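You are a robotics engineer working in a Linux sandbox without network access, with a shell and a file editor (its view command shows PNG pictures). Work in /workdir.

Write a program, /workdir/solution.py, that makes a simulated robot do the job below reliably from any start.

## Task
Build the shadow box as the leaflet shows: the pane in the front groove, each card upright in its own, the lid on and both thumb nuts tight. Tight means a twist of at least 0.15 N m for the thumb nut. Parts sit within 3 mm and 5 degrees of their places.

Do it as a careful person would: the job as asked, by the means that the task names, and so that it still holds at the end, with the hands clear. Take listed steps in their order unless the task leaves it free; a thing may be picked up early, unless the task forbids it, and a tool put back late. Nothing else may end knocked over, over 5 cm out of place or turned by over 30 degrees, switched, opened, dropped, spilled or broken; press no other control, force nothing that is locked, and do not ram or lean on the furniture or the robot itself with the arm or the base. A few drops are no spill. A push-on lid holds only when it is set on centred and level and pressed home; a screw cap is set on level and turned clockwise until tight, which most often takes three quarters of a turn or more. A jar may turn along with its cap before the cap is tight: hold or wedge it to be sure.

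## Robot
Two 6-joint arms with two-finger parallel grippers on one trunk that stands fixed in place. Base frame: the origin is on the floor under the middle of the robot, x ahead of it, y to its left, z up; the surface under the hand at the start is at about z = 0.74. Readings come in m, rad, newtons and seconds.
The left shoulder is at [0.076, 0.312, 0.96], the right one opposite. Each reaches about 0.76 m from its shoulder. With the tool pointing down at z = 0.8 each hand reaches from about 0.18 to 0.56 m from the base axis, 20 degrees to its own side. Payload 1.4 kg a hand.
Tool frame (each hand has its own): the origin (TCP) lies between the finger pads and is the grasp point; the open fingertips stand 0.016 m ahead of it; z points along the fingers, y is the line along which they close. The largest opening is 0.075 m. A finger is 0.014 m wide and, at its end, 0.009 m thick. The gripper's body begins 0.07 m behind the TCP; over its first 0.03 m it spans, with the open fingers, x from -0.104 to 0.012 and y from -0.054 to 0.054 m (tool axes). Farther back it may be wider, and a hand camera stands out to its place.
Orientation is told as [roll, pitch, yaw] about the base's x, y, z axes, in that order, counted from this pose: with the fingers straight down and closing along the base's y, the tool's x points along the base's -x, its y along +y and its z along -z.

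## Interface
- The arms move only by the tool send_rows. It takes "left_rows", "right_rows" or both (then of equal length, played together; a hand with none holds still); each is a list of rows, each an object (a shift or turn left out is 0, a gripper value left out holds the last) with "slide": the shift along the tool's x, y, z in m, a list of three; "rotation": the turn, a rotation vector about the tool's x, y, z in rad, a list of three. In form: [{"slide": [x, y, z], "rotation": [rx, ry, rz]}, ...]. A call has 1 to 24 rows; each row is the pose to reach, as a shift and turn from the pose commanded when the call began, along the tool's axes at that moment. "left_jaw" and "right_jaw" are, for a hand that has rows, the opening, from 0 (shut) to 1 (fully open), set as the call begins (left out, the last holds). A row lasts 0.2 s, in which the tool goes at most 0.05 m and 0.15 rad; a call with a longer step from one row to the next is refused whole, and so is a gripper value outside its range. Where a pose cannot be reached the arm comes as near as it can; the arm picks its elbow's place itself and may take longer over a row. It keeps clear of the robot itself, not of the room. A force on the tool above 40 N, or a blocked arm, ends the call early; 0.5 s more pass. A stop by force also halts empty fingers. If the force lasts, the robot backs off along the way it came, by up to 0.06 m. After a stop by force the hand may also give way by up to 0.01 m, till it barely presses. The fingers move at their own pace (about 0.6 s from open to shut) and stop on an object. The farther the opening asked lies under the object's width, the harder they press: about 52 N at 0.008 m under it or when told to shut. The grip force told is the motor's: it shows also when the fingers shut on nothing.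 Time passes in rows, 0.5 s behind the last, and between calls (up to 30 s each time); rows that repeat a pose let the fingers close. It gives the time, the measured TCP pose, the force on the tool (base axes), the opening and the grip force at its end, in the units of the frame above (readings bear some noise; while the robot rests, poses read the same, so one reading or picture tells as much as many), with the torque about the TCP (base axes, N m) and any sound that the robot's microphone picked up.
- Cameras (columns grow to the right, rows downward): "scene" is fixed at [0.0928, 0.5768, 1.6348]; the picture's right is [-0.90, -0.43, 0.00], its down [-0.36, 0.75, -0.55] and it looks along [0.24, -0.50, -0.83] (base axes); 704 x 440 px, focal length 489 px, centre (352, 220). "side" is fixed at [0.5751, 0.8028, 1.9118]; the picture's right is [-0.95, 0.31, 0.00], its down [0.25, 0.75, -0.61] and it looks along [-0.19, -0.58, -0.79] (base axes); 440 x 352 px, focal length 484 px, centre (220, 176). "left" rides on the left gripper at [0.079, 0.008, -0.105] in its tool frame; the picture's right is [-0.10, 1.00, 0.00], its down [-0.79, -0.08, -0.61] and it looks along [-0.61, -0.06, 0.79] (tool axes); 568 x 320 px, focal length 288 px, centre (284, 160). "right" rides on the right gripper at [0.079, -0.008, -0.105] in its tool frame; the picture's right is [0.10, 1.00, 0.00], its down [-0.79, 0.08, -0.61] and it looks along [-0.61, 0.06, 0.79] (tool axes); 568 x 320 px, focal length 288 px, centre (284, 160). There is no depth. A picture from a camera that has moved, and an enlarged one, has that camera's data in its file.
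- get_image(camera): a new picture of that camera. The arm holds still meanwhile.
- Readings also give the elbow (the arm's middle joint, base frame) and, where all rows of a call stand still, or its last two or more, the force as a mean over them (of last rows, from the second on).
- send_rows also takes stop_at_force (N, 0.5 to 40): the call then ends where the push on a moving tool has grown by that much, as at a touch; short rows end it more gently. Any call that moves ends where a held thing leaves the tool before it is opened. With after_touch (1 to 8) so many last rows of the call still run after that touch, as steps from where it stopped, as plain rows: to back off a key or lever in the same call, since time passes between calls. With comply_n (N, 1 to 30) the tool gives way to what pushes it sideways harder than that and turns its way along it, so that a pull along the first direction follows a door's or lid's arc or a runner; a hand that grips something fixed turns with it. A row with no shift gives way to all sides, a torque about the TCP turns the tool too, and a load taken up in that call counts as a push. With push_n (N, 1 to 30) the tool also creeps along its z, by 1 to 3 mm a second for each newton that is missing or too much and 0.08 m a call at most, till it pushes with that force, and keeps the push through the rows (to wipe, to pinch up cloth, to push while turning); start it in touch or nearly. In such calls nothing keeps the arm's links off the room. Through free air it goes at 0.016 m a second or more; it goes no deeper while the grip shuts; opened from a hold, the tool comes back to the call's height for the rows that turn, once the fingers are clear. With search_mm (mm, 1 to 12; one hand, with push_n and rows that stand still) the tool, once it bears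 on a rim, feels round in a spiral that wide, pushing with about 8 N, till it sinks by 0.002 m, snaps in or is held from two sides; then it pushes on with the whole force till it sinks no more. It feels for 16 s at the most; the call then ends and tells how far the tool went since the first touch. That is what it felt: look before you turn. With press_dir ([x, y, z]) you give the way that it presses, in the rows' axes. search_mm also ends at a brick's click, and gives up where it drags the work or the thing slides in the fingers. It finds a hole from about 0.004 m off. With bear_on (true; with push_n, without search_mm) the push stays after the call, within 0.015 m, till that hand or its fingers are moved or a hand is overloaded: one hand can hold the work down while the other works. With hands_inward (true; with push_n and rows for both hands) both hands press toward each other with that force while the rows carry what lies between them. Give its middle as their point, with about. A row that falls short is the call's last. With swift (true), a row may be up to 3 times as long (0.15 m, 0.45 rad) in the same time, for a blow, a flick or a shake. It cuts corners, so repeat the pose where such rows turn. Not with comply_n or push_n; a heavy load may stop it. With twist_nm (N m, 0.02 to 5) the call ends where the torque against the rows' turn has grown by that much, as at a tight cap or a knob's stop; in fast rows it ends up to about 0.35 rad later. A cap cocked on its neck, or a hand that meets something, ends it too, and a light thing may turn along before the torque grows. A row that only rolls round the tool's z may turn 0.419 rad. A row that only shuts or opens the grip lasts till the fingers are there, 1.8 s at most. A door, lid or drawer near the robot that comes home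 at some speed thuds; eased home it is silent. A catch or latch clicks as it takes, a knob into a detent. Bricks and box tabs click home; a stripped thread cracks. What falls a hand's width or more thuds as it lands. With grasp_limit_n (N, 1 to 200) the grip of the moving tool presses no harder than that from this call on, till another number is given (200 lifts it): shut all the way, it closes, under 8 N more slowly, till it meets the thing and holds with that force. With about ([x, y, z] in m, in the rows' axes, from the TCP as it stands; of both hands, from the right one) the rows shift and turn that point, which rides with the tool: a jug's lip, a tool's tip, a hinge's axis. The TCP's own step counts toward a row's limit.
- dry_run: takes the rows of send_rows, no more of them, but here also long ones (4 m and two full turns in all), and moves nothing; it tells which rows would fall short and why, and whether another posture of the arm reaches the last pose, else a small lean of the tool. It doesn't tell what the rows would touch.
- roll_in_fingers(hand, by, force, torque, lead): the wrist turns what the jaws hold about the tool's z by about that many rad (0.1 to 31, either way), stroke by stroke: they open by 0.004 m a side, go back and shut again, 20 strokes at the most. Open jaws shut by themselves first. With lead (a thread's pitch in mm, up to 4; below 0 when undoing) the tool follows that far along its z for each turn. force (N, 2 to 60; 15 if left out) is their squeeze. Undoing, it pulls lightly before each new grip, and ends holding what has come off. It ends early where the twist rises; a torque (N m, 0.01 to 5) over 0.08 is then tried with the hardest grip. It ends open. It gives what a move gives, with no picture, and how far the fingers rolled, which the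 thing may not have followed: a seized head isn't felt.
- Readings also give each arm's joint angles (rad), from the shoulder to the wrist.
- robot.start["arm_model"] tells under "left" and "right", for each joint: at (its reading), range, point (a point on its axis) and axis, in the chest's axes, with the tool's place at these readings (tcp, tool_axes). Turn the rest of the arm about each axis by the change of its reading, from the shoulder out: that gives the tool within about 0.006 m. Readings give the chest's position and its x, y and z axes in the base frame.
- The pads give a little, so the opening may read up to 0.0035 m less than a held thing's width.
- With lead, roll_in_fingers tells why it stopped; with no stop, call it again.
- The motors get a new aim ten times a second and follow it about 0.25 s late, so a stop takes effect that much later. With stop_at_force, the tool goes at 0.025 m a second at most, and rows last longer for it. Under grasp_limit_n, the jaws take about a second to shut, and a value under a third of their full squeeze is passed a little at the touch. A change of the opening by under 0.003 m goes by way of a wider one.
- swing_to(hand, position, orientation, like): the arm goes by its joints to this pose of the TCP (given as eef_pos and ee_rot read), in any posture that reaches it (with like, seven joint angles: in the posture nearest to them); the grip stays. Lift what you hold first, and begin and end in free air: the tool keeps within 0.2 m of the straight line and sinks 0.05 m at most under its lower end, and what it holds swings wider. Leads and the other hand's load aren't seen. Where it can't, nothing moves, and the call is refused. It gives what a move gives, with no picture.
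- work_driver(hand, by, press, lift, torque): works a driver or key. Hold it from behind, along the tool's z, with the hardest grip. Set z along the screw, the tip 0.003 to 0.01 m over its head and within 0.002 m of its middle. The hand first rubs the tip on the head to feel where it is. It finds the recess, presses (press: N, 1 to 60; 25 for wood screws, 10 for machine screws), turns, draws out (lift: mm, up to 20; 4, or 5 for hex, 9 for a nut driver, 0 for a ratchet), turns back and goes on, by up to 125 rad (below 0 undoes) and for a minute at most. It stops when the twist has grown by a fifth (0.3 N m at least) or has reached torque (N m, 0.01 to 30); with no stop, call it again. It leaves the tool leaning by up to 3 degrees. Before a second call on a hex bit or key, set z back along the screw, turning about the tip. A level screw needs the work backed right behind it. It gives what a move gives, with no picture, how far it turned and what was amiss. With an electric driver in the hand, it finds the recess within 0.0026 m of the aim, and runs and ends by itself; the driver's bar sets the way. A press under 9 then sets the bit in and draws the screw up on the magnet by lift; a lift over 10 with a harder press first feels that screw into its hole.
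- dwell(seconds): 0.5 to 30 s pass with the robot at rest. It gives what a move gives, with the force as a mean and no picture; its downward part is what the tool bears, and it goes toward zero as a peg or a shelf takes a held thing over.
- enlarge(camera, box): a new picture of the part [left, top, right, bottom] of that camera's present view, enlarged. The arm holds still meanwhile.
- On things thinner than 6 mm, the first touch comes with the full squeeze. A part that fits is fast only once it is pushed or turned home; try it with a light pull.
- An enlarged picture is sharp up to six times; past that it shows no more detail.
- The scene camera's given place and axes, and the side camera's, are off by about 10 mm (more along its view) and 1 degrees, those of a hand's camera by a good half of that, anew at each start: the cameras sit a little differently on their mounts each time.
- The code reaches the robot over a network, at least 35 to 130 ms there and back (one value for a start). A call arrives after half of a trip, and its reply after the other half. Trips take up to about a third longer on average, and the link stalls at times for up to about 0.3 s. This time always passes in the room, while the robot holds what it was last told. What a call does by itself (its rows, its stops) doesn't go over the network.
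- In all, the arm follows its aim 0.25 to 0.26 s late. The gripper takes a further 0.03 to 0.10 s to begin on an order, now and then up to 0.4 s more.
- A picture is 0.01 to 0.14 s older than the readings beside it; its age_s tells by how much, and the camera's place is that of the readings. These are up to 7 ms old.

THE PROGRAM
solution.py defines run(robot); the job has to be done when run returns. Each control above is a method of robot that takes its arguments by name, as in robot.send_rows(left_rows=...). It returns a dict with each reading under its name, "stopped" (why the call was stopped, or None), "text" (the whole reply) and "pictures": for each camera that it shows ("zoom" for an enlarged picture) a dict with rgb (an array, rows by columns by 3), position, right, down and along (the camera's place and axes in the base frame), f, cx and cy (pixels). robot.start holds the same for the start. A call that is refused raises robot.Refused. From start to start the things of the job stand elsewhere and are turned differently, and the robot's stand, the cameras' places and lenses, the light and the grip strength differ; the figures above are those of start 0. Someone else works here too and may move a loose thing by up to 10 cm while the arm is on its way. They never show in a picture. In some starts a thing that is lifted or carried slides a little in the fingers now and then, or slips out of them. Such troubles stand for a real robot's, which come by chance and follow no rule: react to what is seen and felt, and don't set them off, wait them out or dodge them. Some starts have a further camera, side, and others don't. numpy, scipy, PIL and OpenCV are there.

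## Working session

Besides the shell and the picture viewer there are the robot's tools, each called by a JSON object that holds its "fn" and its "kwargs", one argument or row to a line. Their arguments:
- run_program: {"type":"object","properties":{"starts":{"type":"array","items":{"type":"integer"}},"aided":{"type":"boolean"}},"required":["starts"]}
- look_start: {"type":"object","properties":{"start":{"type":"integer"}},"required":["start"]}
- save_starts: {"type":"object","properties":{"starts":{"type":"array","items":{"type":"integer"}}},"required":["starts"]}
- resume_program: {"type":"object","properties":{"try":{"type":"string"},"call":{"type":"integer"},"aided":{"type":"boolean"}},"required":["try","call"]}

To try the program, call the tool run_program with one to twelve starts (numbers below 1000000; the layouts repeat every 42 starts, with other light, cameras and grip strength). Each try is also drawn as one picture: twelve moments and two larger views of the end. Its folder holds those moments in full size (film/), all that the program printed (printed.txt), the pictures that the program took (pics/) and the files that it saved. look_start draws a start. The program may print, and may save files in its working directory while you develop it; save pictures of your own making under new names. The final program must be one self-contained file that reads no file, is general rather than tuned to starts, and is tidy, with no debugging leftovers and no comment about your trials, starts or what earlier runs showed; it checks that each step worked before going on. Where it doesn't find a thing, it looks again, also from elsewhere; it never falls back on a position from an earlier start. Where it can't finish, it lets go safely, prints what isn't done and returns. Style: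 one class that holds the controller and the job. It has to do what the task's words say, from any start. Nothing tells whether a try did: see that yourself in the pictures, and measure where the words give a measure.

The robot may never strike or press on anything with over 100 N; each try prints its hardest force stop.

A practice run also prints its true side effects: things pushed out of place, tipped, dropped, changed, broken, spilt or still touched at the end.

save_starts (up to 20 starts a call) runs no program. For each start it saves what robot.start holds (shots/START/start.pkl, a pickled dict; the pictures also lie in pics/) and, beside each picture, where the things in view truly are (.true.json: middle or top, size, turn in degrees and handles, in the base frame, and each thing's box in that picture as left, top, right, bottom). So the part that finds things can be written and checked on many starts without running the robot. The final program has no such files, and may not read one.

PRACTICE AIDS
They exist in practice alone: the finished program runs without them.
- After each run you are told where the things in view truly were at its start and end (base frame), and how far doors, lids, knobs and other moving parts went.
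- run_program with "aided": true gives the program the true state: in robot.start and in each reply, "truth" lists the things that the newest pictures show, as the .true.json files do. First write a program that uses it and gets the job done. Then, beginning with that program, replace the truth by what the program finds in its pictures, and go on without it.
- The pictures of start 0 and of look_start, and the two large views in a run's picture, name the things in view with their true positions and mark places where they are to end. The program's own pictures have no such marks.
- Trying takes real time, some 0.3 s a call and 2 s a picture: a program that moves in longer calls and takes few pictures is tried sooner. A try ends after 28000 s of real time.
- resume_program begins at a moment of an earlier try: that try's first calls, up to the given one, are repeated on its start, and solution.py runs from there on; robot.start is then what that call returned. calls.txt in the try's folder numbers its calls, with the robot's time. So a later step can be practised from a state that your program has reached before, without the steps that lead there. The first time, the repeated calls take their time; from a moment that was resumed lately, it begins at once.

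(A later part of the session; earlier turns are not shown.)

```bash
cd /workdir; cat src/i_plan.py src/j_job.py
```

```text
    # ------------------------------------------------------------ planning

    def ease(self, hand, poses, moves, grips):
        """For each pose of a thing and each grip, the least room that the arm has in these moves of the thing."""
        rooms = [self.reach(hand, (poses @ move)[..., None, :, :] @ grips)[1] for move in moves]
        return np.minimum(np.min(rooms, axis=0), AMPLE)

    def pick_merits(self, hand, name):
        """How well each grip suits for taking the thing when its turn has come, the box aside."""
        kind, pose = KINDS[name], self.pose(name)
        balls = arm_balls(hand, joints_for(hand, pose @ kind.grips)[0], kind.opening)
        free = clearance(balls, self.obstacles([*self.family('box'), *STEPS[:STEPS.index(name) + 1]])[1:])
        return np.minimum(self.ease(hand, pose, LIFT, kind.grips), 20 * free) + 0.05

    def merits(self, hand, name, boxes, picks):
        """For each pose of the box, seat and grip: how well the hand can bring the thing to that seat."""
        kind, usable = KINDS[name], np.flatnonzero(picks > 0.02)
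        balls = arm_balls(hand, joints_for(hand, self.pose(name) @ kind.grips[usable])[0], kind.opening)
        in_box = moved_balls(inverse(boxes), balls.reshape(-1, 4)).reshape(len(boxes), *balls.shape)
        taking = np.minimum(picks[usable], 20 * clearance(in_box, [BOX_BLOCK]) + 0.05)
        grips = kind.grips[:1] if name in NUTS else kind.grips[usable]
        placing = self.ease(hand, boxes[:, None] @ kind.seats, kind.moves, grips)
        merits = np.full((len(boxes), len(kind.seats), len(picks)), -1.0, np.float32)
        merits[..., usable] = np.minimum(placing, taking[:, None]) - kind.awkward[usable]
        return merits

    def choose(self, name, seats=slice(None)):
        """The best hand and grip for bringing the thing to its place, and their merit."""
        table = {hand: self.merits(hand, name, self.pose('box')[None], self.pick_merits(hand, name))[0, seats].max(0)
                 for hand in SIDE}
        hand = max(SIDE, key=lambda one: table[one].max())
        return hand, KINDS[name].grips[table[hand].argmax()], table[hand].max()

    def box_merits(self, boxes):
        """How well all that is still to be done can be done with the box at these poses."""
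        tasks = {}
        for name in (name for name in STEPS if self.things[name].on != 'box'):
            picks = {hand: self.pick_merits(hand, name) for hand in SIDE}
            short = max(EASY + 0.05 - max(map(np.max, picks.values())), 0)
            best = np.max([self.merits(hand, name, boxes, picks[hand] + short).max(2) for hand in SIDE], axis=0)
            tasks[name] = best.reshape(len(boxes), 2, -1).max(2)
        nuts = [tasks.pop(name) for name in NUTS if name in tasks]
        merits = [task.max(1) for task in tasks.values()] + [np.minimum(nuts[0], nuts[-1][:, ::-1]).max(1)]
        return 0.8 * np.min(merits, axis=0) + 0.2 * np.mean(merits, axis=0)

    def holder_merits(self, name, poses):
        """How well the farthest sheet can be lifted from the holder at these poses."""
        sheet = [sheet for sheet in HOLDERS[name] if self.things[sheet].on == name][-1]
        kind, places = KINDS[sheet], poses @ self.things[sheet].offset
        return np.max([(self.ease(hand, places, LIFT, kind.grips) - kind.awkward).max(1) for hand in SIDE], axis=0) + 0.05

    def plan_shove(self, name, targets, merits_of):
        """The hand, grip and target with which sliding a thing over the table gains the most; None if it gains nothing."""
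        kind, start, blocks = KINDS[name], level(self.pose(name)), self.obstacles(self.family(name))[1:]
        points = np.vstack([apply(offset, shape.points) for shape, offset in self.parts(name)])
        outline = np.c_[spread_out(points * [1, 1, 0.2], 150) * [1, 1, 5], np.zeros(150)]
        margin = min(12 * MM, clearance(moved_balls(start, outline), blocks) - 2 * MM)
        there = moved_balls(targets, outline)
        targets = targets[(clearance(there, blocks) > margin) & (there[..., 0].min(1) > self.table_edge - 0.01)]
        effort = np.linalg.norm(targets[:, :3, 3] - start[:3, 3], axis=1) + 0.06 * abs(wrap(yaw_of(targets) - yaw_of(start)))
        gains = merits_of(targets) - merits_of(start[None]) - 0.15 * effort
        for index in np.argsort(-gains)[:(gains > 0.01).sum()]:
            way = along(start, targets[index], np.linspace(0, 1, 12))
            if clearance(moved_balls(way, outline), blocks).min() < margin:
                continue
            options = []
            for hand in SIDE:
                merits = np.minimum(self.ease(hand, way, LIFT[:1], kind.grips).min(0),
                                    self.ease(hand, start, LIFT, kind.grips)) - kind.awkward
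                for grip in np.argsort(-merits)[:min((merits > 0.03).sum(), 6)]:
                    joints = joints_for(hand, way @ kind.grips[grip])[0]
                    if abs(np.diff(joints, axis=0)).max() < 0.5 and clearance(arm_balls(hand, joints, kind.opening), blocks).min() > 0.01:
                        options.append((merits[grip], hand, grip))
            if options:
                _, hand, grip = max(options)
                return hand, kind.grips[grip], targets[index]
        return None

    def plan_box(self):
        if self.box_merits(self.pose('box')[None])[0] < EASY:
            places = grid(np.arange(0.26, 0.47, 0.02), np.arange(-0.18, 0.11, 0.02), np.arange(0, 360, 15) * DEG)
            return self.plan_shove('box', standing(*places.T), self.box_merits)
        return None

    def plan_holder(self, name):
        if self.holder_merits(name, self.pose(name)[None])[0] < EASY:
            targets = self.poses_near(self.homes[name], 0.044, 5.5 * MM, np.linspace(-25, 25, 11) * DEG)
            targets = targets[np.linalg.norm(targets[:, :3, 3] - self.homes[name][:3, 3], axis=1) < 44.5 * MM]
            return self.plan_shove(name, targets, lambda poses: self.holder_merits(name, poses))
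        return None

    # ------------------------------------------------------------ taking and placing

    def locate(self, name, views):
        """Corrects the pose of a thing that stands on the table; seeks it anew if it is not there."""
        found = self.find(name, views, self.pose(name)[None], tries=0)
        if not trusted(found):
            found = self.find(name, views, self.poses_near(level(self.pose(name)), 0.12, 6 * MM, np.arange(-40, 41, 8) * DEG))
        if trusted(found):
            self.put(name, found.pose)
        return trusted(found)

    def keep_out(self, hand, tools, opening):
        """Blocks round the arm at these tool poses."""
        arms = [part for joints in joints_for(hand, np.array(tools))[0] for part in arm_parts(hand, joints, opening)]
        return padded(blocks_of(arms))

    def make_way(self, hand, tools):
        """Takes the other arm aside if it is near where this one has to go."""
        other = OTHER[hand]
        if clearance(arm_balls(other, self.joints(other), WIDEST), self.keep_out(hand, tools, WIDEST)) < 0.03:
            self.rest(other)

    def grasp(self, hand, name, grip):
        """Looks at the thing from just above it, and grips it. False if the hand does not hold it then."""
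        kind, stand, expected = KINDS[name], self.things[name].on or name, self.pose(name)
        self.travel(hand, self.raised(hand, expected @ grip, 0.055), kind.opening)
        if not self.locate(stand, [self.look(hand)]) or gap(expected, self.pose(name))[0] > 0.02:
            return False
        goal = self.pose(name) @ grip
        self.settle(hand, shift(z=0.024) @ goal, 4 * MM)
        if self.slide(hand, goal, stop_at_force=12) and self.settle(hand, goal, 2 * MM):
            self.set_jaws(hand, 0)
            if kind.widths[0] < self.opening(hand) < kind.widths[1]:
                off = step_between(self.tool(hand), goal) * [1, 0, 1, 0, 1, 0]
                self.put(name, self.tool(hand) @ step_pose(off) @ inverse(grip), hand)
                return True
            self.set_jaws(hand, kind.opening)
        self.rise(hand, 0.055)
        return False

    def shove(self, name, plan):
        """Slides the box or a holder over the table to where the plan wants it."""
        hand, grip, target = plan
        self.make_way(hand, [self.pose(name) @ grip, target @ grip])
        if not self.grasp(hand, name, grip):
            return
        lift = shift(z=12 * MM * (name == 'box'))
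        self.slide(hand, lift @ self.tool(hand), 0.006)
        self.slide(hand, lift @ target @ grip, 0.008)
        self.slide(hand, target @ grip, 0.006)
        self.settle(hand, target @ grip, 2 * MM)
        self.put(name, level(self.pose(name)))
        self.set_jaws(hand, KINDS[name].opening)
        self.rise(hand, 0.07)
        self.locate(name, [self.look(hand)])

    def arrange(self):
        """Brings the far sheets and the box within easy reach."""
        for _ in range(4):
            plans = 0
            for name in (*HOLDERS, 'box'):
                plan = self.plan_box() if name == 'box' else self.plan_holder(name)
                if plan:
                    self.shove(name, plan)
                    plans += 1
            if not plans:
                return

    def best_seat(self, hand, name, grip, seats=slice(None)):
        kind = KINDS[name]
        rooms = [self.reach(hand, self.pose('box') @ kind.seats[seats] @ move @ grip)[1] for move in kind.moves]
        return kind.seats[seats][np.min(rooms, axis=0).argmax()]

    def watch(self, hand, name, grip, seat):
        """Sends the other hand to where its camera will show the thing going to its seat."""
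        other, tools = OTHER[hand], self.pose('box') @ seat @ KINDS[name].moves @ grip
        target = apply(self.pose('box'), [seat[0, 3] / 2, seat[1, 3] / 2, 0.12])
        options = self.viewpoints(other, target, also=self.keep_out(hand, [*tools, self.pose(name) @ grip], 0.02))
        marks = apply(tools[-1] @ inverse(grip), spread_out(self.things[name].shape.points, 16))
        eyes = (options.tools @ self.mount[other])[:, None, None, :3, 3]
        lines = marks[:, None] + (eyes - marks[:, None]) * np.linspace(0.03, 0.7, 20)[:, None]
        worker = blocks_of(arm_parts(hand, joints_for(hand, tools[-1])[0], KINDS[name].widths[0]))
        seen = (clearance(np.concatenate([lines, 0 * lines[..., :1]], -1), worker) > 0).mean(1)
        face_on = np.minimum(abs(options.sight @ tools[-1][:3, 1]), 0.6)
        way = np.linalg.norm((options.joints - self.joints(other)) * JOINT_LEVERS, axis=1)
        best = np.argmax(seen + face_on - 2 * abs(options.distance - 0.33) - 0.3 * way)
        self.travel(other, options.tools[best], WIDEST)

    def align(self, hand, name):
        """Measures the box, and how the hand holds the thing, with both hands' cameras."""
        far, near = self.look(OTHER[hand], self.corners('box', name)), self.look(hand)
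        if not self.locate('box', [far]):
            return False
        seen = self.pose('box')
        found = self.find('box', [near], seen[None], BETWEEN_HANDS, 0)
        if trusted(found):
            self.put('box', found.pose)
            far.pose = found.pose @ inverse(seen) @ far.pose
        held = self.find(hand, [far, near], self.tool(hand)[None], IN_FINGERS, 0)
        if trusted(held):
            self.put(name, held.pose @ self.things[name].offset, hand)
        return trusted(held)

    def over(self, name, seat, height):
        """The tool pose that holds the thing so many mm above its seat."""
        return self.pose('box') @ seat @ shift(z=height * MM) @ inverse(self.things[name].offset)

    def fetch(self, name, seats=slice(None)):
        """Brings the thing to just above the box, watched by the other hand. Gives the hand and the seat."""
        for _ in range(4):
            hand, grip, merit = self.choose(name, seats)
            if merit < -0.05:
                raise Stuck(f'the {name} or its place is out of reach')
            seat = self.best_seat(hand, name, grip, seats)
            self.watch(hand, name, grip, seat)
            if self.grasp(hand, name, grip):
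                self.rise(hand, 0.13)
                hover = self.pose('box') @ seat @ KINDS[name].moves[-1] @ grip
                self.travel(hand, self.raised(hand, hover, 0.012), step=0.025)
                self.play(hand, [self.aim[hand]])
                return hand, seat
        raise Stuck(f'the {name} could not be picked up')

    def insert(self, name):
        hand, seat = self.fetch(name)
        for height in (105, 90, 55, SHEET_DROP):
            self.align(hand, name)
            goal = self.over(name, seat, height)
            self.slide(hand, goal, 0.006, stop_at_force=12)
            if height > 100:
                self.settle(hand, goal)
        self.set_jaws(hand, 16 * MM)
        self.put(name, self.pose('box') @ seat, 'box')
        self.rise(hand, 0.06)

    def put_lid_on(self):
        hand, seat = self.fetch('lid')
        for height in (22, 21, 0):
            self.align(hand, 'lid')
            goal = self.over('lid', seat, height)
            self.slide(hand, goal, 0.005, stop_at_force=12)
            if height:
                self.settle(hand, goal, MM)
        self.align(hand, 'lid')
        self.set_jaws(hand, KINDS['lid'].opening)
        self.put('lid', self.pose('box') @ seat, 'box')
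        self.rise(hand, 0.06)

    def hover_nut(self, name):
        taken = [self.things[nut].offset[0, 3] for nut in NUTS if self.things[nut].on == 'box']
        free = np.array([all(seat[0, 3] * x < 0 for x in taken) for seat in KINDS[name].seats])
        hand, seat = self.fetch(name, free)
        for height in (17, 15):
            self.align(hand, name)
            goal = self.over(name, seat, height)
            self.slide(hand, goal, 0.005, stop_at_force=12)
            self.settle(hand, goal, MM)
        self.align(hand, name)
        return hand, seat
```

```bash
cd /workdir; cat tmp/debug.py tmp/main.py tmp/off.py
```

```text
# ================= development harness =================
import pickle, time, traceback, os
np.set_printoptions(precision=4, suppress=True, linewidth=170)
TRUE = {'box': 'box frame', 'pane': 'front pane', 'lid': 'frame lid', 'leaflet': 'shadow box leaflet', 'holder': 'card holder', 'nut': 'thumb nut'}
def fmt(a, k=1, d=1): return '[' + ' '.join(f'{x * k:.{d}f}' for x in np.ravel(a)) + ']'
def fstep(a, b):
    s = step_between(a, b); return fmt(s[:3], 1e3) + fmt(s[3:], 1 / DEG)
class Tap:
    def __init__(s, robot):
        s.r, s.start, s.Refused, s.n, s.truth, s.t, s.calls = robot, robot.start, robot.Refused, 0, [], 0, []
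    def __getattr__(s, name):
        def call(**kw):
            r = getattr(s.r, name)(**kw); s.n += 1; s.t = r.get('t', s.t)
            if r.get('pictures'): s.truth = r.get('truth', [])
            s.calls.append((s.n, name, {k: (len(v) if k.endswith('rows') else v) for k, v in kw.items()}, {k: v for k, v in r.items() if k != 'pictures'}))
            if r.get('stopped') or name not in ('send_rows', 'get_image', 'enlarge') or any(w in r['text'] for w in ('out of reach', 'sound', 'heard')) or 'search_mm' in kw:
                log('  !', name, r.get('stopped'), '|', ' '.join(l for l in r['text'].split('\n') if not l.startswith(('left_', 'right_', 't:', 'chest', 'truth')))[:330])
            return r
        return call
LOG = []
def log(*a):
    LOG.append(f'{TAP.n:3d} {TAP.t:5.0f}s ' + ' '.join(str(x) for x in a))
class Debug(ShadowBoxBuilder):
    shots = 0
    def true_of(self, name):
        key = TRUE.get(name.split()[-1], name + ' card'); shape = self.things[name].shape
        mid = apply(self.pose(name), (shape.low + shape.high) / 2)
        c = [t for t in TAP.truth if t['name'] == key]
        if not c: return ''
        t = min(c, key=lambda t: np.linalg.norm(mid - t['centre']))
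        return f"err {fmt(mid - t['centre'] + ([0, 0, .0095] if name == 'box' else np.zeros(3)), 1e3)} {wrap(yaw_of(self.pose(name)) / DEG - t['yaw'], 180):.1f} tilt {t.get('tilt')}"
    def look(self, hand, around=None):
        v = super().look(hand, around); v.n = TAP.n
        return v
    def find(self, name, views, guesses, *a, **kw):
        t = time.process_time(); f = super().find(name, views, guesses, *a, **kw)
        if len(views) <= 2 and not self.unseen[1:2] or len(views) > 2:
            log('  find', name, [v.n for v in views] if len(views) < 4 else len(views), f'share {f.share:.2f} n {f.count:.0f}', fstep(self.pose(name), f.pose) if name in self.things or name in SIDE else '', f'{time.process_time() - t:.1f}s')
            parts = kw.get('parts') or self.parts(name)
            for v in views if len(views) <= 2 else (): self.draw(v, [(s, f.pose @ o) for s, o in parts], name)
        return f
    def draw(self, v, items, tag):
        im = cv2.resize(np.clip(v.image, 0, 255).astype(np.uint8)[:, :, ::-1], None, fx=1.5, fy=1.5, interpolation=cv2.INTER_CUBIC)
        for shape, pose in items:
            e = visible_edges(v, shape, pose, v.blockers + items, False, 900)
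            for p, o in zip(e.pixels, e.border): cv2.circle(im, tuple(int(round(x * 16)) for x in ((p + .5) * 1.5 - .5)), 12, (0, 255, 0) if o else (255, 0, 255), -1, cv2.LINE_AA, 4)
        cv2.imwrite(f'f{v.n:03d}_{tag.replace(" ", "")}.jpg', im)
    def calibrate_joints(self, views, radius):
        r = super().calibrate_joints(views, radius); log('cal', len(r), 'of', len(views), *[fmt(self.offsets[h], 1 / DEG) for h in SIDE]); return r
    def slide(self, hand, goal, *a, **kw):
        t0 = self.tool(hand); r = super().slide(hand, goal, *a, **kw)
        if VERBOSE: log('    slide', hand[0], fmt(goal[:3, 3] - t0[:3, 3], 1e3), 'left', fstep(self.tool(hand), goal), 'F', fmt(self.now[hand + '_ft_force']), f'w {self.opening(hand) * 1e3:.1f}')
        return r
    def travel(self, hand, goal, *a, **kw):
        r = super().travel(hand, goal, *a, **kw)
        if len(self.unseen) < 3: log('    travel', hand[0], fmt(goal[:3, 3], 1, 3), 'left', fmt(goal[:3, 3] - self.tool(hand)[:3, 3], 1e3), f'room {self.reach(hand, goal)[1]:.2f} free {self.space(hand)(self.joints(hand)) * 1e3:.0f} w {self.opening(hand) * 1e3:.1f}')
        return r
    def grasp(self, hand, name, grip):
        log('GRASP', name, hand, fmt(grip[:3, 3], 1e3, 0), f'tilt {np.degrees(np.arcsin(grip[2, 0])):.0f}'); r = super().grasp(hand, name, grip); log('  grasped', r, f'w {self.opening(hand) * 1e3:.1f}'); return r
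    def shove(self, name, plan):
        log('SHOVE', name, fstep(level(self.pose(name)), plan[2])); super().shove(name, plan); log('  shoved, off', fstep(plan[2], self.pose(name)), self.true_of(name))
    def align(self, hand, name):
        r = super().align(hand, name); k = KINDS[name]
        seat = min(k.seats, key=lambda s: sum(gap(self.pose('box') @ s, self.pose(name)) * np.array([1, .05])))
        tb = [t for t in TAP.truth if t['name'] == 'box frame']; tn = [t for t in TAP.truth if t['name'] == TRUE.get(name.split()[-1], name + ' card')]; tr = ''
        if tb and tn:
            tn = min(tn, key=lambda t: np.linalg.norm(t['centre'] - self.pose(name)[:3, 3])); B = standing(*tb[0]['centre'][:2], tb[0]['yaw'] * DEG) @ seat
            sh = self.things[name].shape; mid = (sh.low + sh.high) / 2
            tr = 'mid believed ' + fmt(apply(inverse(self.pose('box') @ seat) @ self.pose(name), mid) - mid, 1e3) + ' true ' + fmt(apply(inverse(B), tn['centre']) - mid, 1e3) + f" tilt {tn['tilt']}"
        log('  ALIGN', r, fstep(self.pose('box') @ seat, self.pose(name)), tr); return r
    def save(self, tag):
        d = {k: v for k, v in vars(self).items() if k not in ('robot', 'things', 'now', 'replay')}
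        d['things'] = {n: ([k for k, s in SHAPES.items() if s is t.shape][0], t.on, t.offset) for n, t in self.things.items()}
        STATES[TAP.n] = pickle.loads(pickle.dumps(d)); log('== ', tag, f'real {time.time() - T0:.0f}s cpu {time.process_time():.0f}s')
    def restore(self, d):
        d = dict(d); self.things = {n: SimpleNamespace(shape=SHAPES[k], on=on, offset=o) for n, (k, on, o) in d.pop('things').items()}; vars(self).update(d)
    def survey(self):
        super().survey(); TAP.get_image(camera='scene')
        for n in self.things:
            if self.things[n].on is None: log(n, fmt(self.pose(n)[:3, 3], 1, 3), f'{yaw_of(self.pose(n)) / DEG:.0f}', self.true_of(n), self.family(n)[1:])
        log('wall', self.unseen[0][2][1]); self.save('survey')
STATES = {}; VERBOSE = True
def run(robot):
    global TAP, T0
    TAP = Tap(robot); T0 = time.time(); pickle.dump(dict(robot.start), open('start.pkl', 'wb'))
    try:
        main(Debug(TAP))
    except Exception:
        log(traceback.format_exc()); print(traceback.format_exc()[-600:])
    log(f'end real {time.time() - T0:.0f}s cpu {time.process_time():.0f}s')
    open('log.txt', 'w').write('\n'.join(LOG) + '\n'); pickle.dump((STATES, TAP.calls), open('dump.pkl', 'wb'))
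def main(b):
    b.survey(); b.arrange(); b.save('arranged')
    for n in SHEETS:
        b.insert(n); b.save(n)
    b.put_lid_on(); b.save('lid')
    b.hover_nut(NUTS[0]); b.save('nut')
"""offline: rebuild builder + views from a run folder"""
import sys, glob, json, pickle, os, time
import numpy as np, cv2
from PIL import Image
src = ''.join(open(f).read() for f in sorted(glob.glob('/workdir/src/*.py'))) + open('/workdir/tmp/debug.py').read()
open('/workdir/tmp/_built.py', 'w').write(src)
exec(compile(src, '/workdir/tmp/_built.py', 'exec'))
def loadpic(path):
    d = json.load(open(path[:-4] + '.json')); d['rgb'] = np.array(Image.open(path).convert('RGB')); return d
class Replay:
    Refused = Exception
    def __init__(s, run):
        s.run = run
        s.states, s.calls = pickle.load(open(run + '/dump.pkl', 'rb'))[:2]
        n = int(run.split('start')[-1])
        pics = sorted(glob.glob(run + '/pics/*.png'))
        s.pics = [p for p in pics if not os.path.basename(p).startswith('000_')]
        if os.path.exists(run + '/start.pkl'): s.start = pickle.load(open(run + '/start.pkl', 'rb'))
        else: s.start = pickle.load(open(f'/workdir/shots/{n}/start.pkl', 'rb'))
        s.shots = [c for c in s.calls if c[1] in ('get_image', 'enlarge')]
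        s.pic_of = {c[0]: p for c, p in zip(s.shots, s.pics)}
        s.at = None
    def get_image(s, **kw):
        c = s.at; return {**c[3], 'pictures': {'x': loadpic(s.pic_of[c[0]])}}
    enlarge = get_image
def builder(run):
    global TAP, T0
    r = Replay(run); TAP = Tap(r); T0 = time.time(); b = Debug(TAP); b.replay = r
    return b
def view_at(b, n):
    r = b.replay; c = [c for c in r.shots if c[0] == n][0]; r.at = c; b.now = ([r.start] + [x[3] for x in r.calls if x[0] < n and 'left_joint angles' in x[3]])[-1]; TAP.n = n - 1
    return b.look(c[2]['camera'])
def all_views(b, upto=10 ** 9):
    return [view_at(b, c[0]) for c in b.replay.shots if c[2]['camera'] in SIDE and c[0] <= upto]
def overlay(v, items, k=1.5):
    im = cv2.resize(np.clip(v.image, 0, 255).astype(np.uint8)[:, :, ::-1], None, fx=k, fy=k, interpolation=cv2.INTER_CUBIC)
    for shape, pose in items:
        e = visible_edges(v, shape, pose, v.arms + items, False, 900)
        for p, o in zip(e.pixels, e.border): cv2.circle(im, tuple(int(round(x * 16)) for x in ((p + .5) * k - .5)), 12, (0, 255, 0) if o else (255, 0, 255), -1, cv2.LINE_AA, 4)
    return im
def sheet(ims, cols, path='/workdir/tmp/a.png'):
    h, w = ims[0].shape[:2]; ims = [cv2.resize(i, (w, h)) for i in ims]
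    ims = ims + [np.zeros_like(ims[0])] * (-len(ims) % cols)
    cv2.imwrite(path, np.vstack([np.hstack(ims[i:i + cols]) for i in range(0, len(ims), cols)]))
def flush():
    print('\n'.join(LOG)); LOG.clear()
def calibrated(s, run=None):
    b = builder(run or f'/workdir/runs/009_start{s}'); views = all_views(b)[:12]
    b.restore(pickle.load(open(f'/workdir/tmp/cal{s}.pkl', 'rb'))); b.aim_views(views)
    TAP.truth = [t for c in b.replay.shots for t in c[3].get('truth', [])]
    return b, views
```

{"fn": "run_program", "kwargs": {
  "starts": [16,19,0,3],
  "aided": true
}}

```text
start 16: the program ran to its end; ended at 139 s after 63 calls; force stops 0; side effects: none; picture: runs/013_start16/film.png
truly, at the start (base frame, m): box frame middle [0.294, -0.062, 0.808], turned 164.0 degrees; front pane middle [0.342, -0.267, 0.796], turned -119.0 degrees; snow card middle [0.449, 0.21, 0.796], turned -126.0 degrees; fir card middle [0.384, -0.29, 0.796], turned -119.0 degrees; village card middle [0.41, 0.238, 0.796], turned -126.0 degrees; hill card middle [0.426, -0.314, 0.796], turned -119.0 degrees; mountain card middle [0.488, 0.182, 0.796], turned -126.0 degrees; sky card middle [0.468, -0.337, 0.796], turned -119.0 degrees; backing card middle [0.527, 0.154, 0.796], turned -126.0 degrees; frame lid middle [0.278, 0.138, 0.753], turned -98.0 degrees; thumb nut middle [0.231, -0.211, 0.747], turned 86.0 degrees; thumb nut middle [0.21, -0.331, 0.747], turned 153.0 degrees; card holder middle [0.405, -0.302, 0.754], turned -119.0 degrees; card holder middle [0.469, 0.196, 0.754], turned -126.0 degrees; shadow box leaflet middle [0.697, -0.145, 0.873], turned -97.0 degrees
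truly, at the end (base frame, m): box frame middle [0.294, -0.062, 0.808], turned 164.0 degrees; front pane middle [0.342, -0.267, 0.796], turned -119.0 degrees; snow card middle [0.449, 0.21, 0.796], turned -126.0 degrees; fir card middle [0.384, -0.29, 0.796], turned -119.0 degrees; village card middle [0.41, 0.238, 0.796], turned -126.0 degrees; hill card middle [0.426, -0.314, 0.796], turned -119.0 degrees; mountain card middle [0.488, 0.182, 0.796], turned -126.0 degrees; sky card middle [0.468, -0.337, 0.796], turned -119.0 degrees; backing card middle [0.527, 0.154, 0.796], turned -126.0 degrees; frame lid middle [0.278, 0.138, 0.753], turned -98.0 degrees; thumb nut middle [0.231, -0.211, 0.747], turned 86.0 degrees; thumb nut middle [0.21, -0.331, 0.747], turned 153.0 degrees; card holder middle [0.469, 0.196, 0.754], turned -126.0 degrees; card holder middle [0.405, -0.302, 0.754], turned -119.0 degrees
truly, parts that move: red mailer right inner wall turns from 90 (shut) to 0 (open) degrees: -0 at the start, -0 to -0 on the way, -0 at the end
Traceback (most recent call last):
  File "solution.py", line 1368, in run
    main(Debug(TAP))
    ~~~~^^^^^^^^^^^^
  File "solution.py", line 1374, in main
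    b.survey(); b.arrange(); b.save('arranged')
    ~~~~~~~~^^
  File "solution.py", line 1359, in survey
    super().survey(); TAP.get_image(camera='scene')
    ~~~~~~~~~~~~~~^^
  File "solution.py", line 1028, in survey
    raise Stuck('not found: ' + ', '.join(missing))
<run_path>.Stuck: not found: first nut, second nut

start 19: the program ran to its end; ended at 529 s after 326 calls; force stops 0; side effects: sb nut is still touched; picture: runs/013_start19/film.png
truly, at the start (base frame, m): box frame middle [0.326, -0.064, 0.808], turned 90.0 degrees; front pane middle [0.443, -0.244, 0.796], turned -99.0 degrees; snow card middle [0.503, 0.139, 0.796], turned -97.0 degrees; fir card middle [0.491, -0.251, 0.796], turned -99.0 degrees; village card middle [0.455, 0.145, 0.796], turned -97.0 degrees; hill card middle [0.538, -0.259, 0.796], turned -99.0 degrees; mountain card middle [0.55, 0.133, 0.796], turned -97.0 degrees; sky card middle [0.585, -0.267, 0.796], turned -99.0 degrees; backing card middle [0.598, 0.128, 0.796], turned -97.0 degrees; frame lid middle [0.32, 0.207, 0.753], turned -95.0 degrees; thumb nut middle [0.349, -0.209, 0.747], turned 47.0 degrees; thumb nut middle [0.329, -0.299, 0.747], turned 85.0 degrees; ribbon reel middle [0.335, 0.505, 0.749], turned -80.0 degrees; card holder middle [0.514, -0.255, 0.754], turned -99.0 degrees; red mailer right inner wall middle [0.343, 0.635, 0.741], turned to -0.0 degrees (shut 90.0, open 0.0); red mailer right wall top middle [0.343, 0.665, 0.741], turned to -0.0 degrees (shut 90.0, open 0.0)
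truly, at the end (base frame, m): box frame middle [0.326, -0.064, 0.808], turned 90.0 degrees; front pane middle [0.367, -0.064, 0.808], turned -90.0 degrees; snow card middle [0.355, -0.065, 0.808], turned -90.0 degrees; fir card middle [0.344, -0.065, 0.808], turned -90.0 degrees; village card middle [0.332, -0.064, 0.808], turned -90.0 degrees; hill card middle [0.32, -0.065, 0.808], turned -90.0 degrees; mountain card middle [0.308, -0.064, 0.808], turned -90.0 degrees; sky card middle [0.296, -0.065, 0.808], turned -90.0 degrees; backing card middle [0.284, -0.064, 0.808], turned -90.0 degrees; frame lid middle [0.326, -0.064, 0.872], turned -90.0 degrees; thumb nut middle [0.325, -0.146, 0.887], turned 38.0 degrees; thumb nut middle [0.329, -0.299, 0.747], turned 85.0 degrees; card holder middle [0.507, -0.25, 0.754], turned -107.0 degrees; card holder middle [0.498, 0.14, 0.754], turned -87.0 degrees; shadow box leaflet middle [0.747, -0.004, 0.873], turned -86.0 degrees
truly, parts that move: red mailer right inner wall turns from 90 (shut) to 0 (open) degrees: -0 at the start, -0 to -0 on the way, -0 at the end; red mailer right wall top turns from 90 (shut) to 0 (open) degrees: -0 at the start, -0 to -0 on the way, -0 at the end

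start 0: the program ran to its end; ended at 130 s after 62 calls; force stops 0; side effects: none; picture: runs/013_start0/film.png
truly, at the start (base frame, m): box frame middle [0.474, 0.015, 0.808], turned 128.0 degrees; front pane middle [0.363, -0.227, 0.796], turned -91.0 degrees; snow card middle [0.453, 0.22, 0.796], turned -87.0 degrees; fir card middle [0.411, -0.227, 0.796], turned -91.0 degrees; village card middle [0.405, 0.217, 0.796], turned -87.0 degrees; hill card middle [0.459, -0.228, 0.796], turned -91.0 degrees; mountain card middle [0.501, 0.222, 0.796], turned -87.0 degrees; sky card middle [0.507, -0.229, 0.796], turned -91.0 degrees; backing card middle [0.549, 0.225, 0.796], turned -87.0 degrees; frame lid middle [0.288, 0.184, 0.753], turned -95.0 degrees; thumb nut middle [0.337, -0.088, 0.747], turned 95.0 degrees; thumb nut middle [0.305, -0.281, 0.747], turned -4.0 degrees; ribbon reel middle [0.335, 0.555, 0.749], turned -80.0 degrees; red mailer right inner wall middle [0.343, 0.685, 0.741], turned to -0.0 degrees (shut 90.0, open 0.0); card holder middle [0.435, -0.228, 0.754], turned -91.0 degrees; red mailer right wall top middle [0.343, 0.715, 0.741], turned to -0.0 degrees (shut 90.0, open 0.0)
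truly, at the end (base frame, m): box frame middle [0.474, 0.015, 0.808], turned 128.0 degrees; front pane middle [0.363, -0.227, 0.796], turned -91.0 degrees; snow card middle [0.453, 0.22, 0.796], turned -87.0 degrees; fir card middle [0.411, -0.227, 0.796], turned -91.0 degrees; village card middle [0.405, 0.217, 0.796], turned -87.0 degrees; hill card middle [0.459, -0.228, 0.796], turned -91.0 degrees; mountain card middle [0.501, 0.222, 0.796], turned -87.0 degrees; sky card middle [0.507, -0.229, 0.796], turned -91.0 degrees; backing card middle [0.549, 0.225, 0.796], turned -87.0 degrees; frame lid middle [0.288, 0.184, 0.753], turned -95.0 degrees; thumb nut middle [0.337, -0.088, 0.747], turned 95.0 degrees; thumb nut middle [0.305, -0.281, 0.747], turned -4.0 degrees; card holder middle [0.435, -0.228, 0.754], turned -91.0 degrees; card holder middle [0.477, 0.221, 0.754], turned -87.0 degrees
truly, parts that move: red mailer right inner wall turns from 90 (shut) to 0 (open) degrees: -0 at the start, -0 to -0 on the way, -0 at the end; red mailer right wall top turns from 90 (shut) to 0 (open) degrees: -0 at the start, -0 to -0 on the way, -0 at the end
Traceback (most recent call last):
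  File "solution.py", line 1368, in run
    main(Debug(TAP))
    ~~~~^^^^^^^^^^^^
  File "solution.py", line 1374, in main
    b.survey(); b.arrange(); b.save('arranged')
    ~~~~~~~~^^
  File "solution.py", line 1359, in survey
    super().survey(); TAP.get_image(camera='scene')
    ~~~~~~~~~~~~~~^^
  File "solution.py", line 1028, in survey
    raise Stuck('not found: ' + ', '.join(missing))
<run_path>.Stuck: not found: second nut

start 3: the program ran to its end; ended at 170 s after 62 calls; force stops 0; side effects: none; picture: runs/013_start3/film.png
truly, at the start (base frame, m): box frame middle [0.556, -0.142, 0.808], turned -8.0 degrees; front pane middle [0.412, -0.344, 0.796], turned -106.0 degrees; snow card middle [0.488, 0.087, 0.796], turned -86.0 degrees; fir card middle [0.458, -0.357, 0.796], turned -106.0 degrees; village card middle [0.44, 0.083, 0.796], turned -86.0 degrees; hill card middle [0.504, -0.371, 0.796], turned -106.0 degrees; mountain card middle [0.536, 0.09, 0.796], turned -86.0 degrees; sky card middle [0.55, -0.384, 0.796], turned -106.0 degrees; backing card middle [0.584, 0.093, 0.796], turned -86.0 degrees; frame lid middle [0.339, 0.089, 0.753], turned -91.0 degrees; thumb nut middle [0.372, -0.177, 0.747], turned 91.0 degrees; thumb nut middle [0.35, -0.292, 0.747], turned 100.0 degrees; ribbon reel middle [0.385, 0.455, 0.749], turned -80.0 degrees; red mailer right inner wall middle [0.393, 0.585, 0.741], turned to -0.0 degrees (shut 90.0, open 0.0); card holder middle [0.481, -0.364, 0.754], turned -106.0 degrees; red mailer right wall top middle [0.393, 0.615, 0.741], turned to -0.0 degrees (shut 90.0, open 0.0)
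truly, at the end (base frame, m): box frame middle [0.556, -0.142, 0.808], turned -8.0 degrees; front pane middle [0.412, -0.344, 0.796], turned -106.0 degrees; snow card middle [0.488, 0.087, 0.796], turned -86.0 degrees; fir card middle [0.458, -0.357, 0.796], turned -106.0 degrees; village card middle [0.44, 0.083, 0.796], turned -86.0 degrees; hill card middle [0.504, -0.371, 0.796], turned -106.0 degrees; mountain card middle [0.536, 0.09, 0.796], turned -86.0 degrees; sky card middle [0.55, -0.384, 0.796], turned -106.0 degrees; backing card middle [0.584, 0.093, 0.796], turned -86.0 degrees; frame lid middle [0.339, 0.089, 0.753], turned -91.0 degrees; thumb nut middle [0.372, -0.177, 0.747], turned 91.0 degrees; thumb nut middle [0.35, -0.292, 0.747], turned 100.0 degrees; card holder middle [0.512, 0.088, 0.754], turned -86.0 degrees
truly, parts that move: red mailer right inner wall turns from 90 (shut) to 0 (open) degrees: -0 at the start, -0 to -0 on the way, -0 at the end; red mailer right wall top turns from 90 (shut) to 0 (open) degrees: -0 at the start, -0 to -0 on the way, -0 at the end
Traceback (most recent call last):
  File "solution.py", line 1368, in run
    main(Debug(TAP))
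    ~~~~^^^^^^^^^^^^
  File "solution.py", line 1374, in main
    b.survey(); b.arrange(); b.save('arranged')
    ~~~~~~~~^^
  File "solution.py", line 1359, in survey
    super().survey(); TAP.get_image(camera='scene')
    ~~~~~~~~~~~~~~^^
  File "solution.py", line 1028, in survey
    raise Stuck('not found: ' + ', '.join(missing))
<run_path>.Stuck: not found: village holder
```

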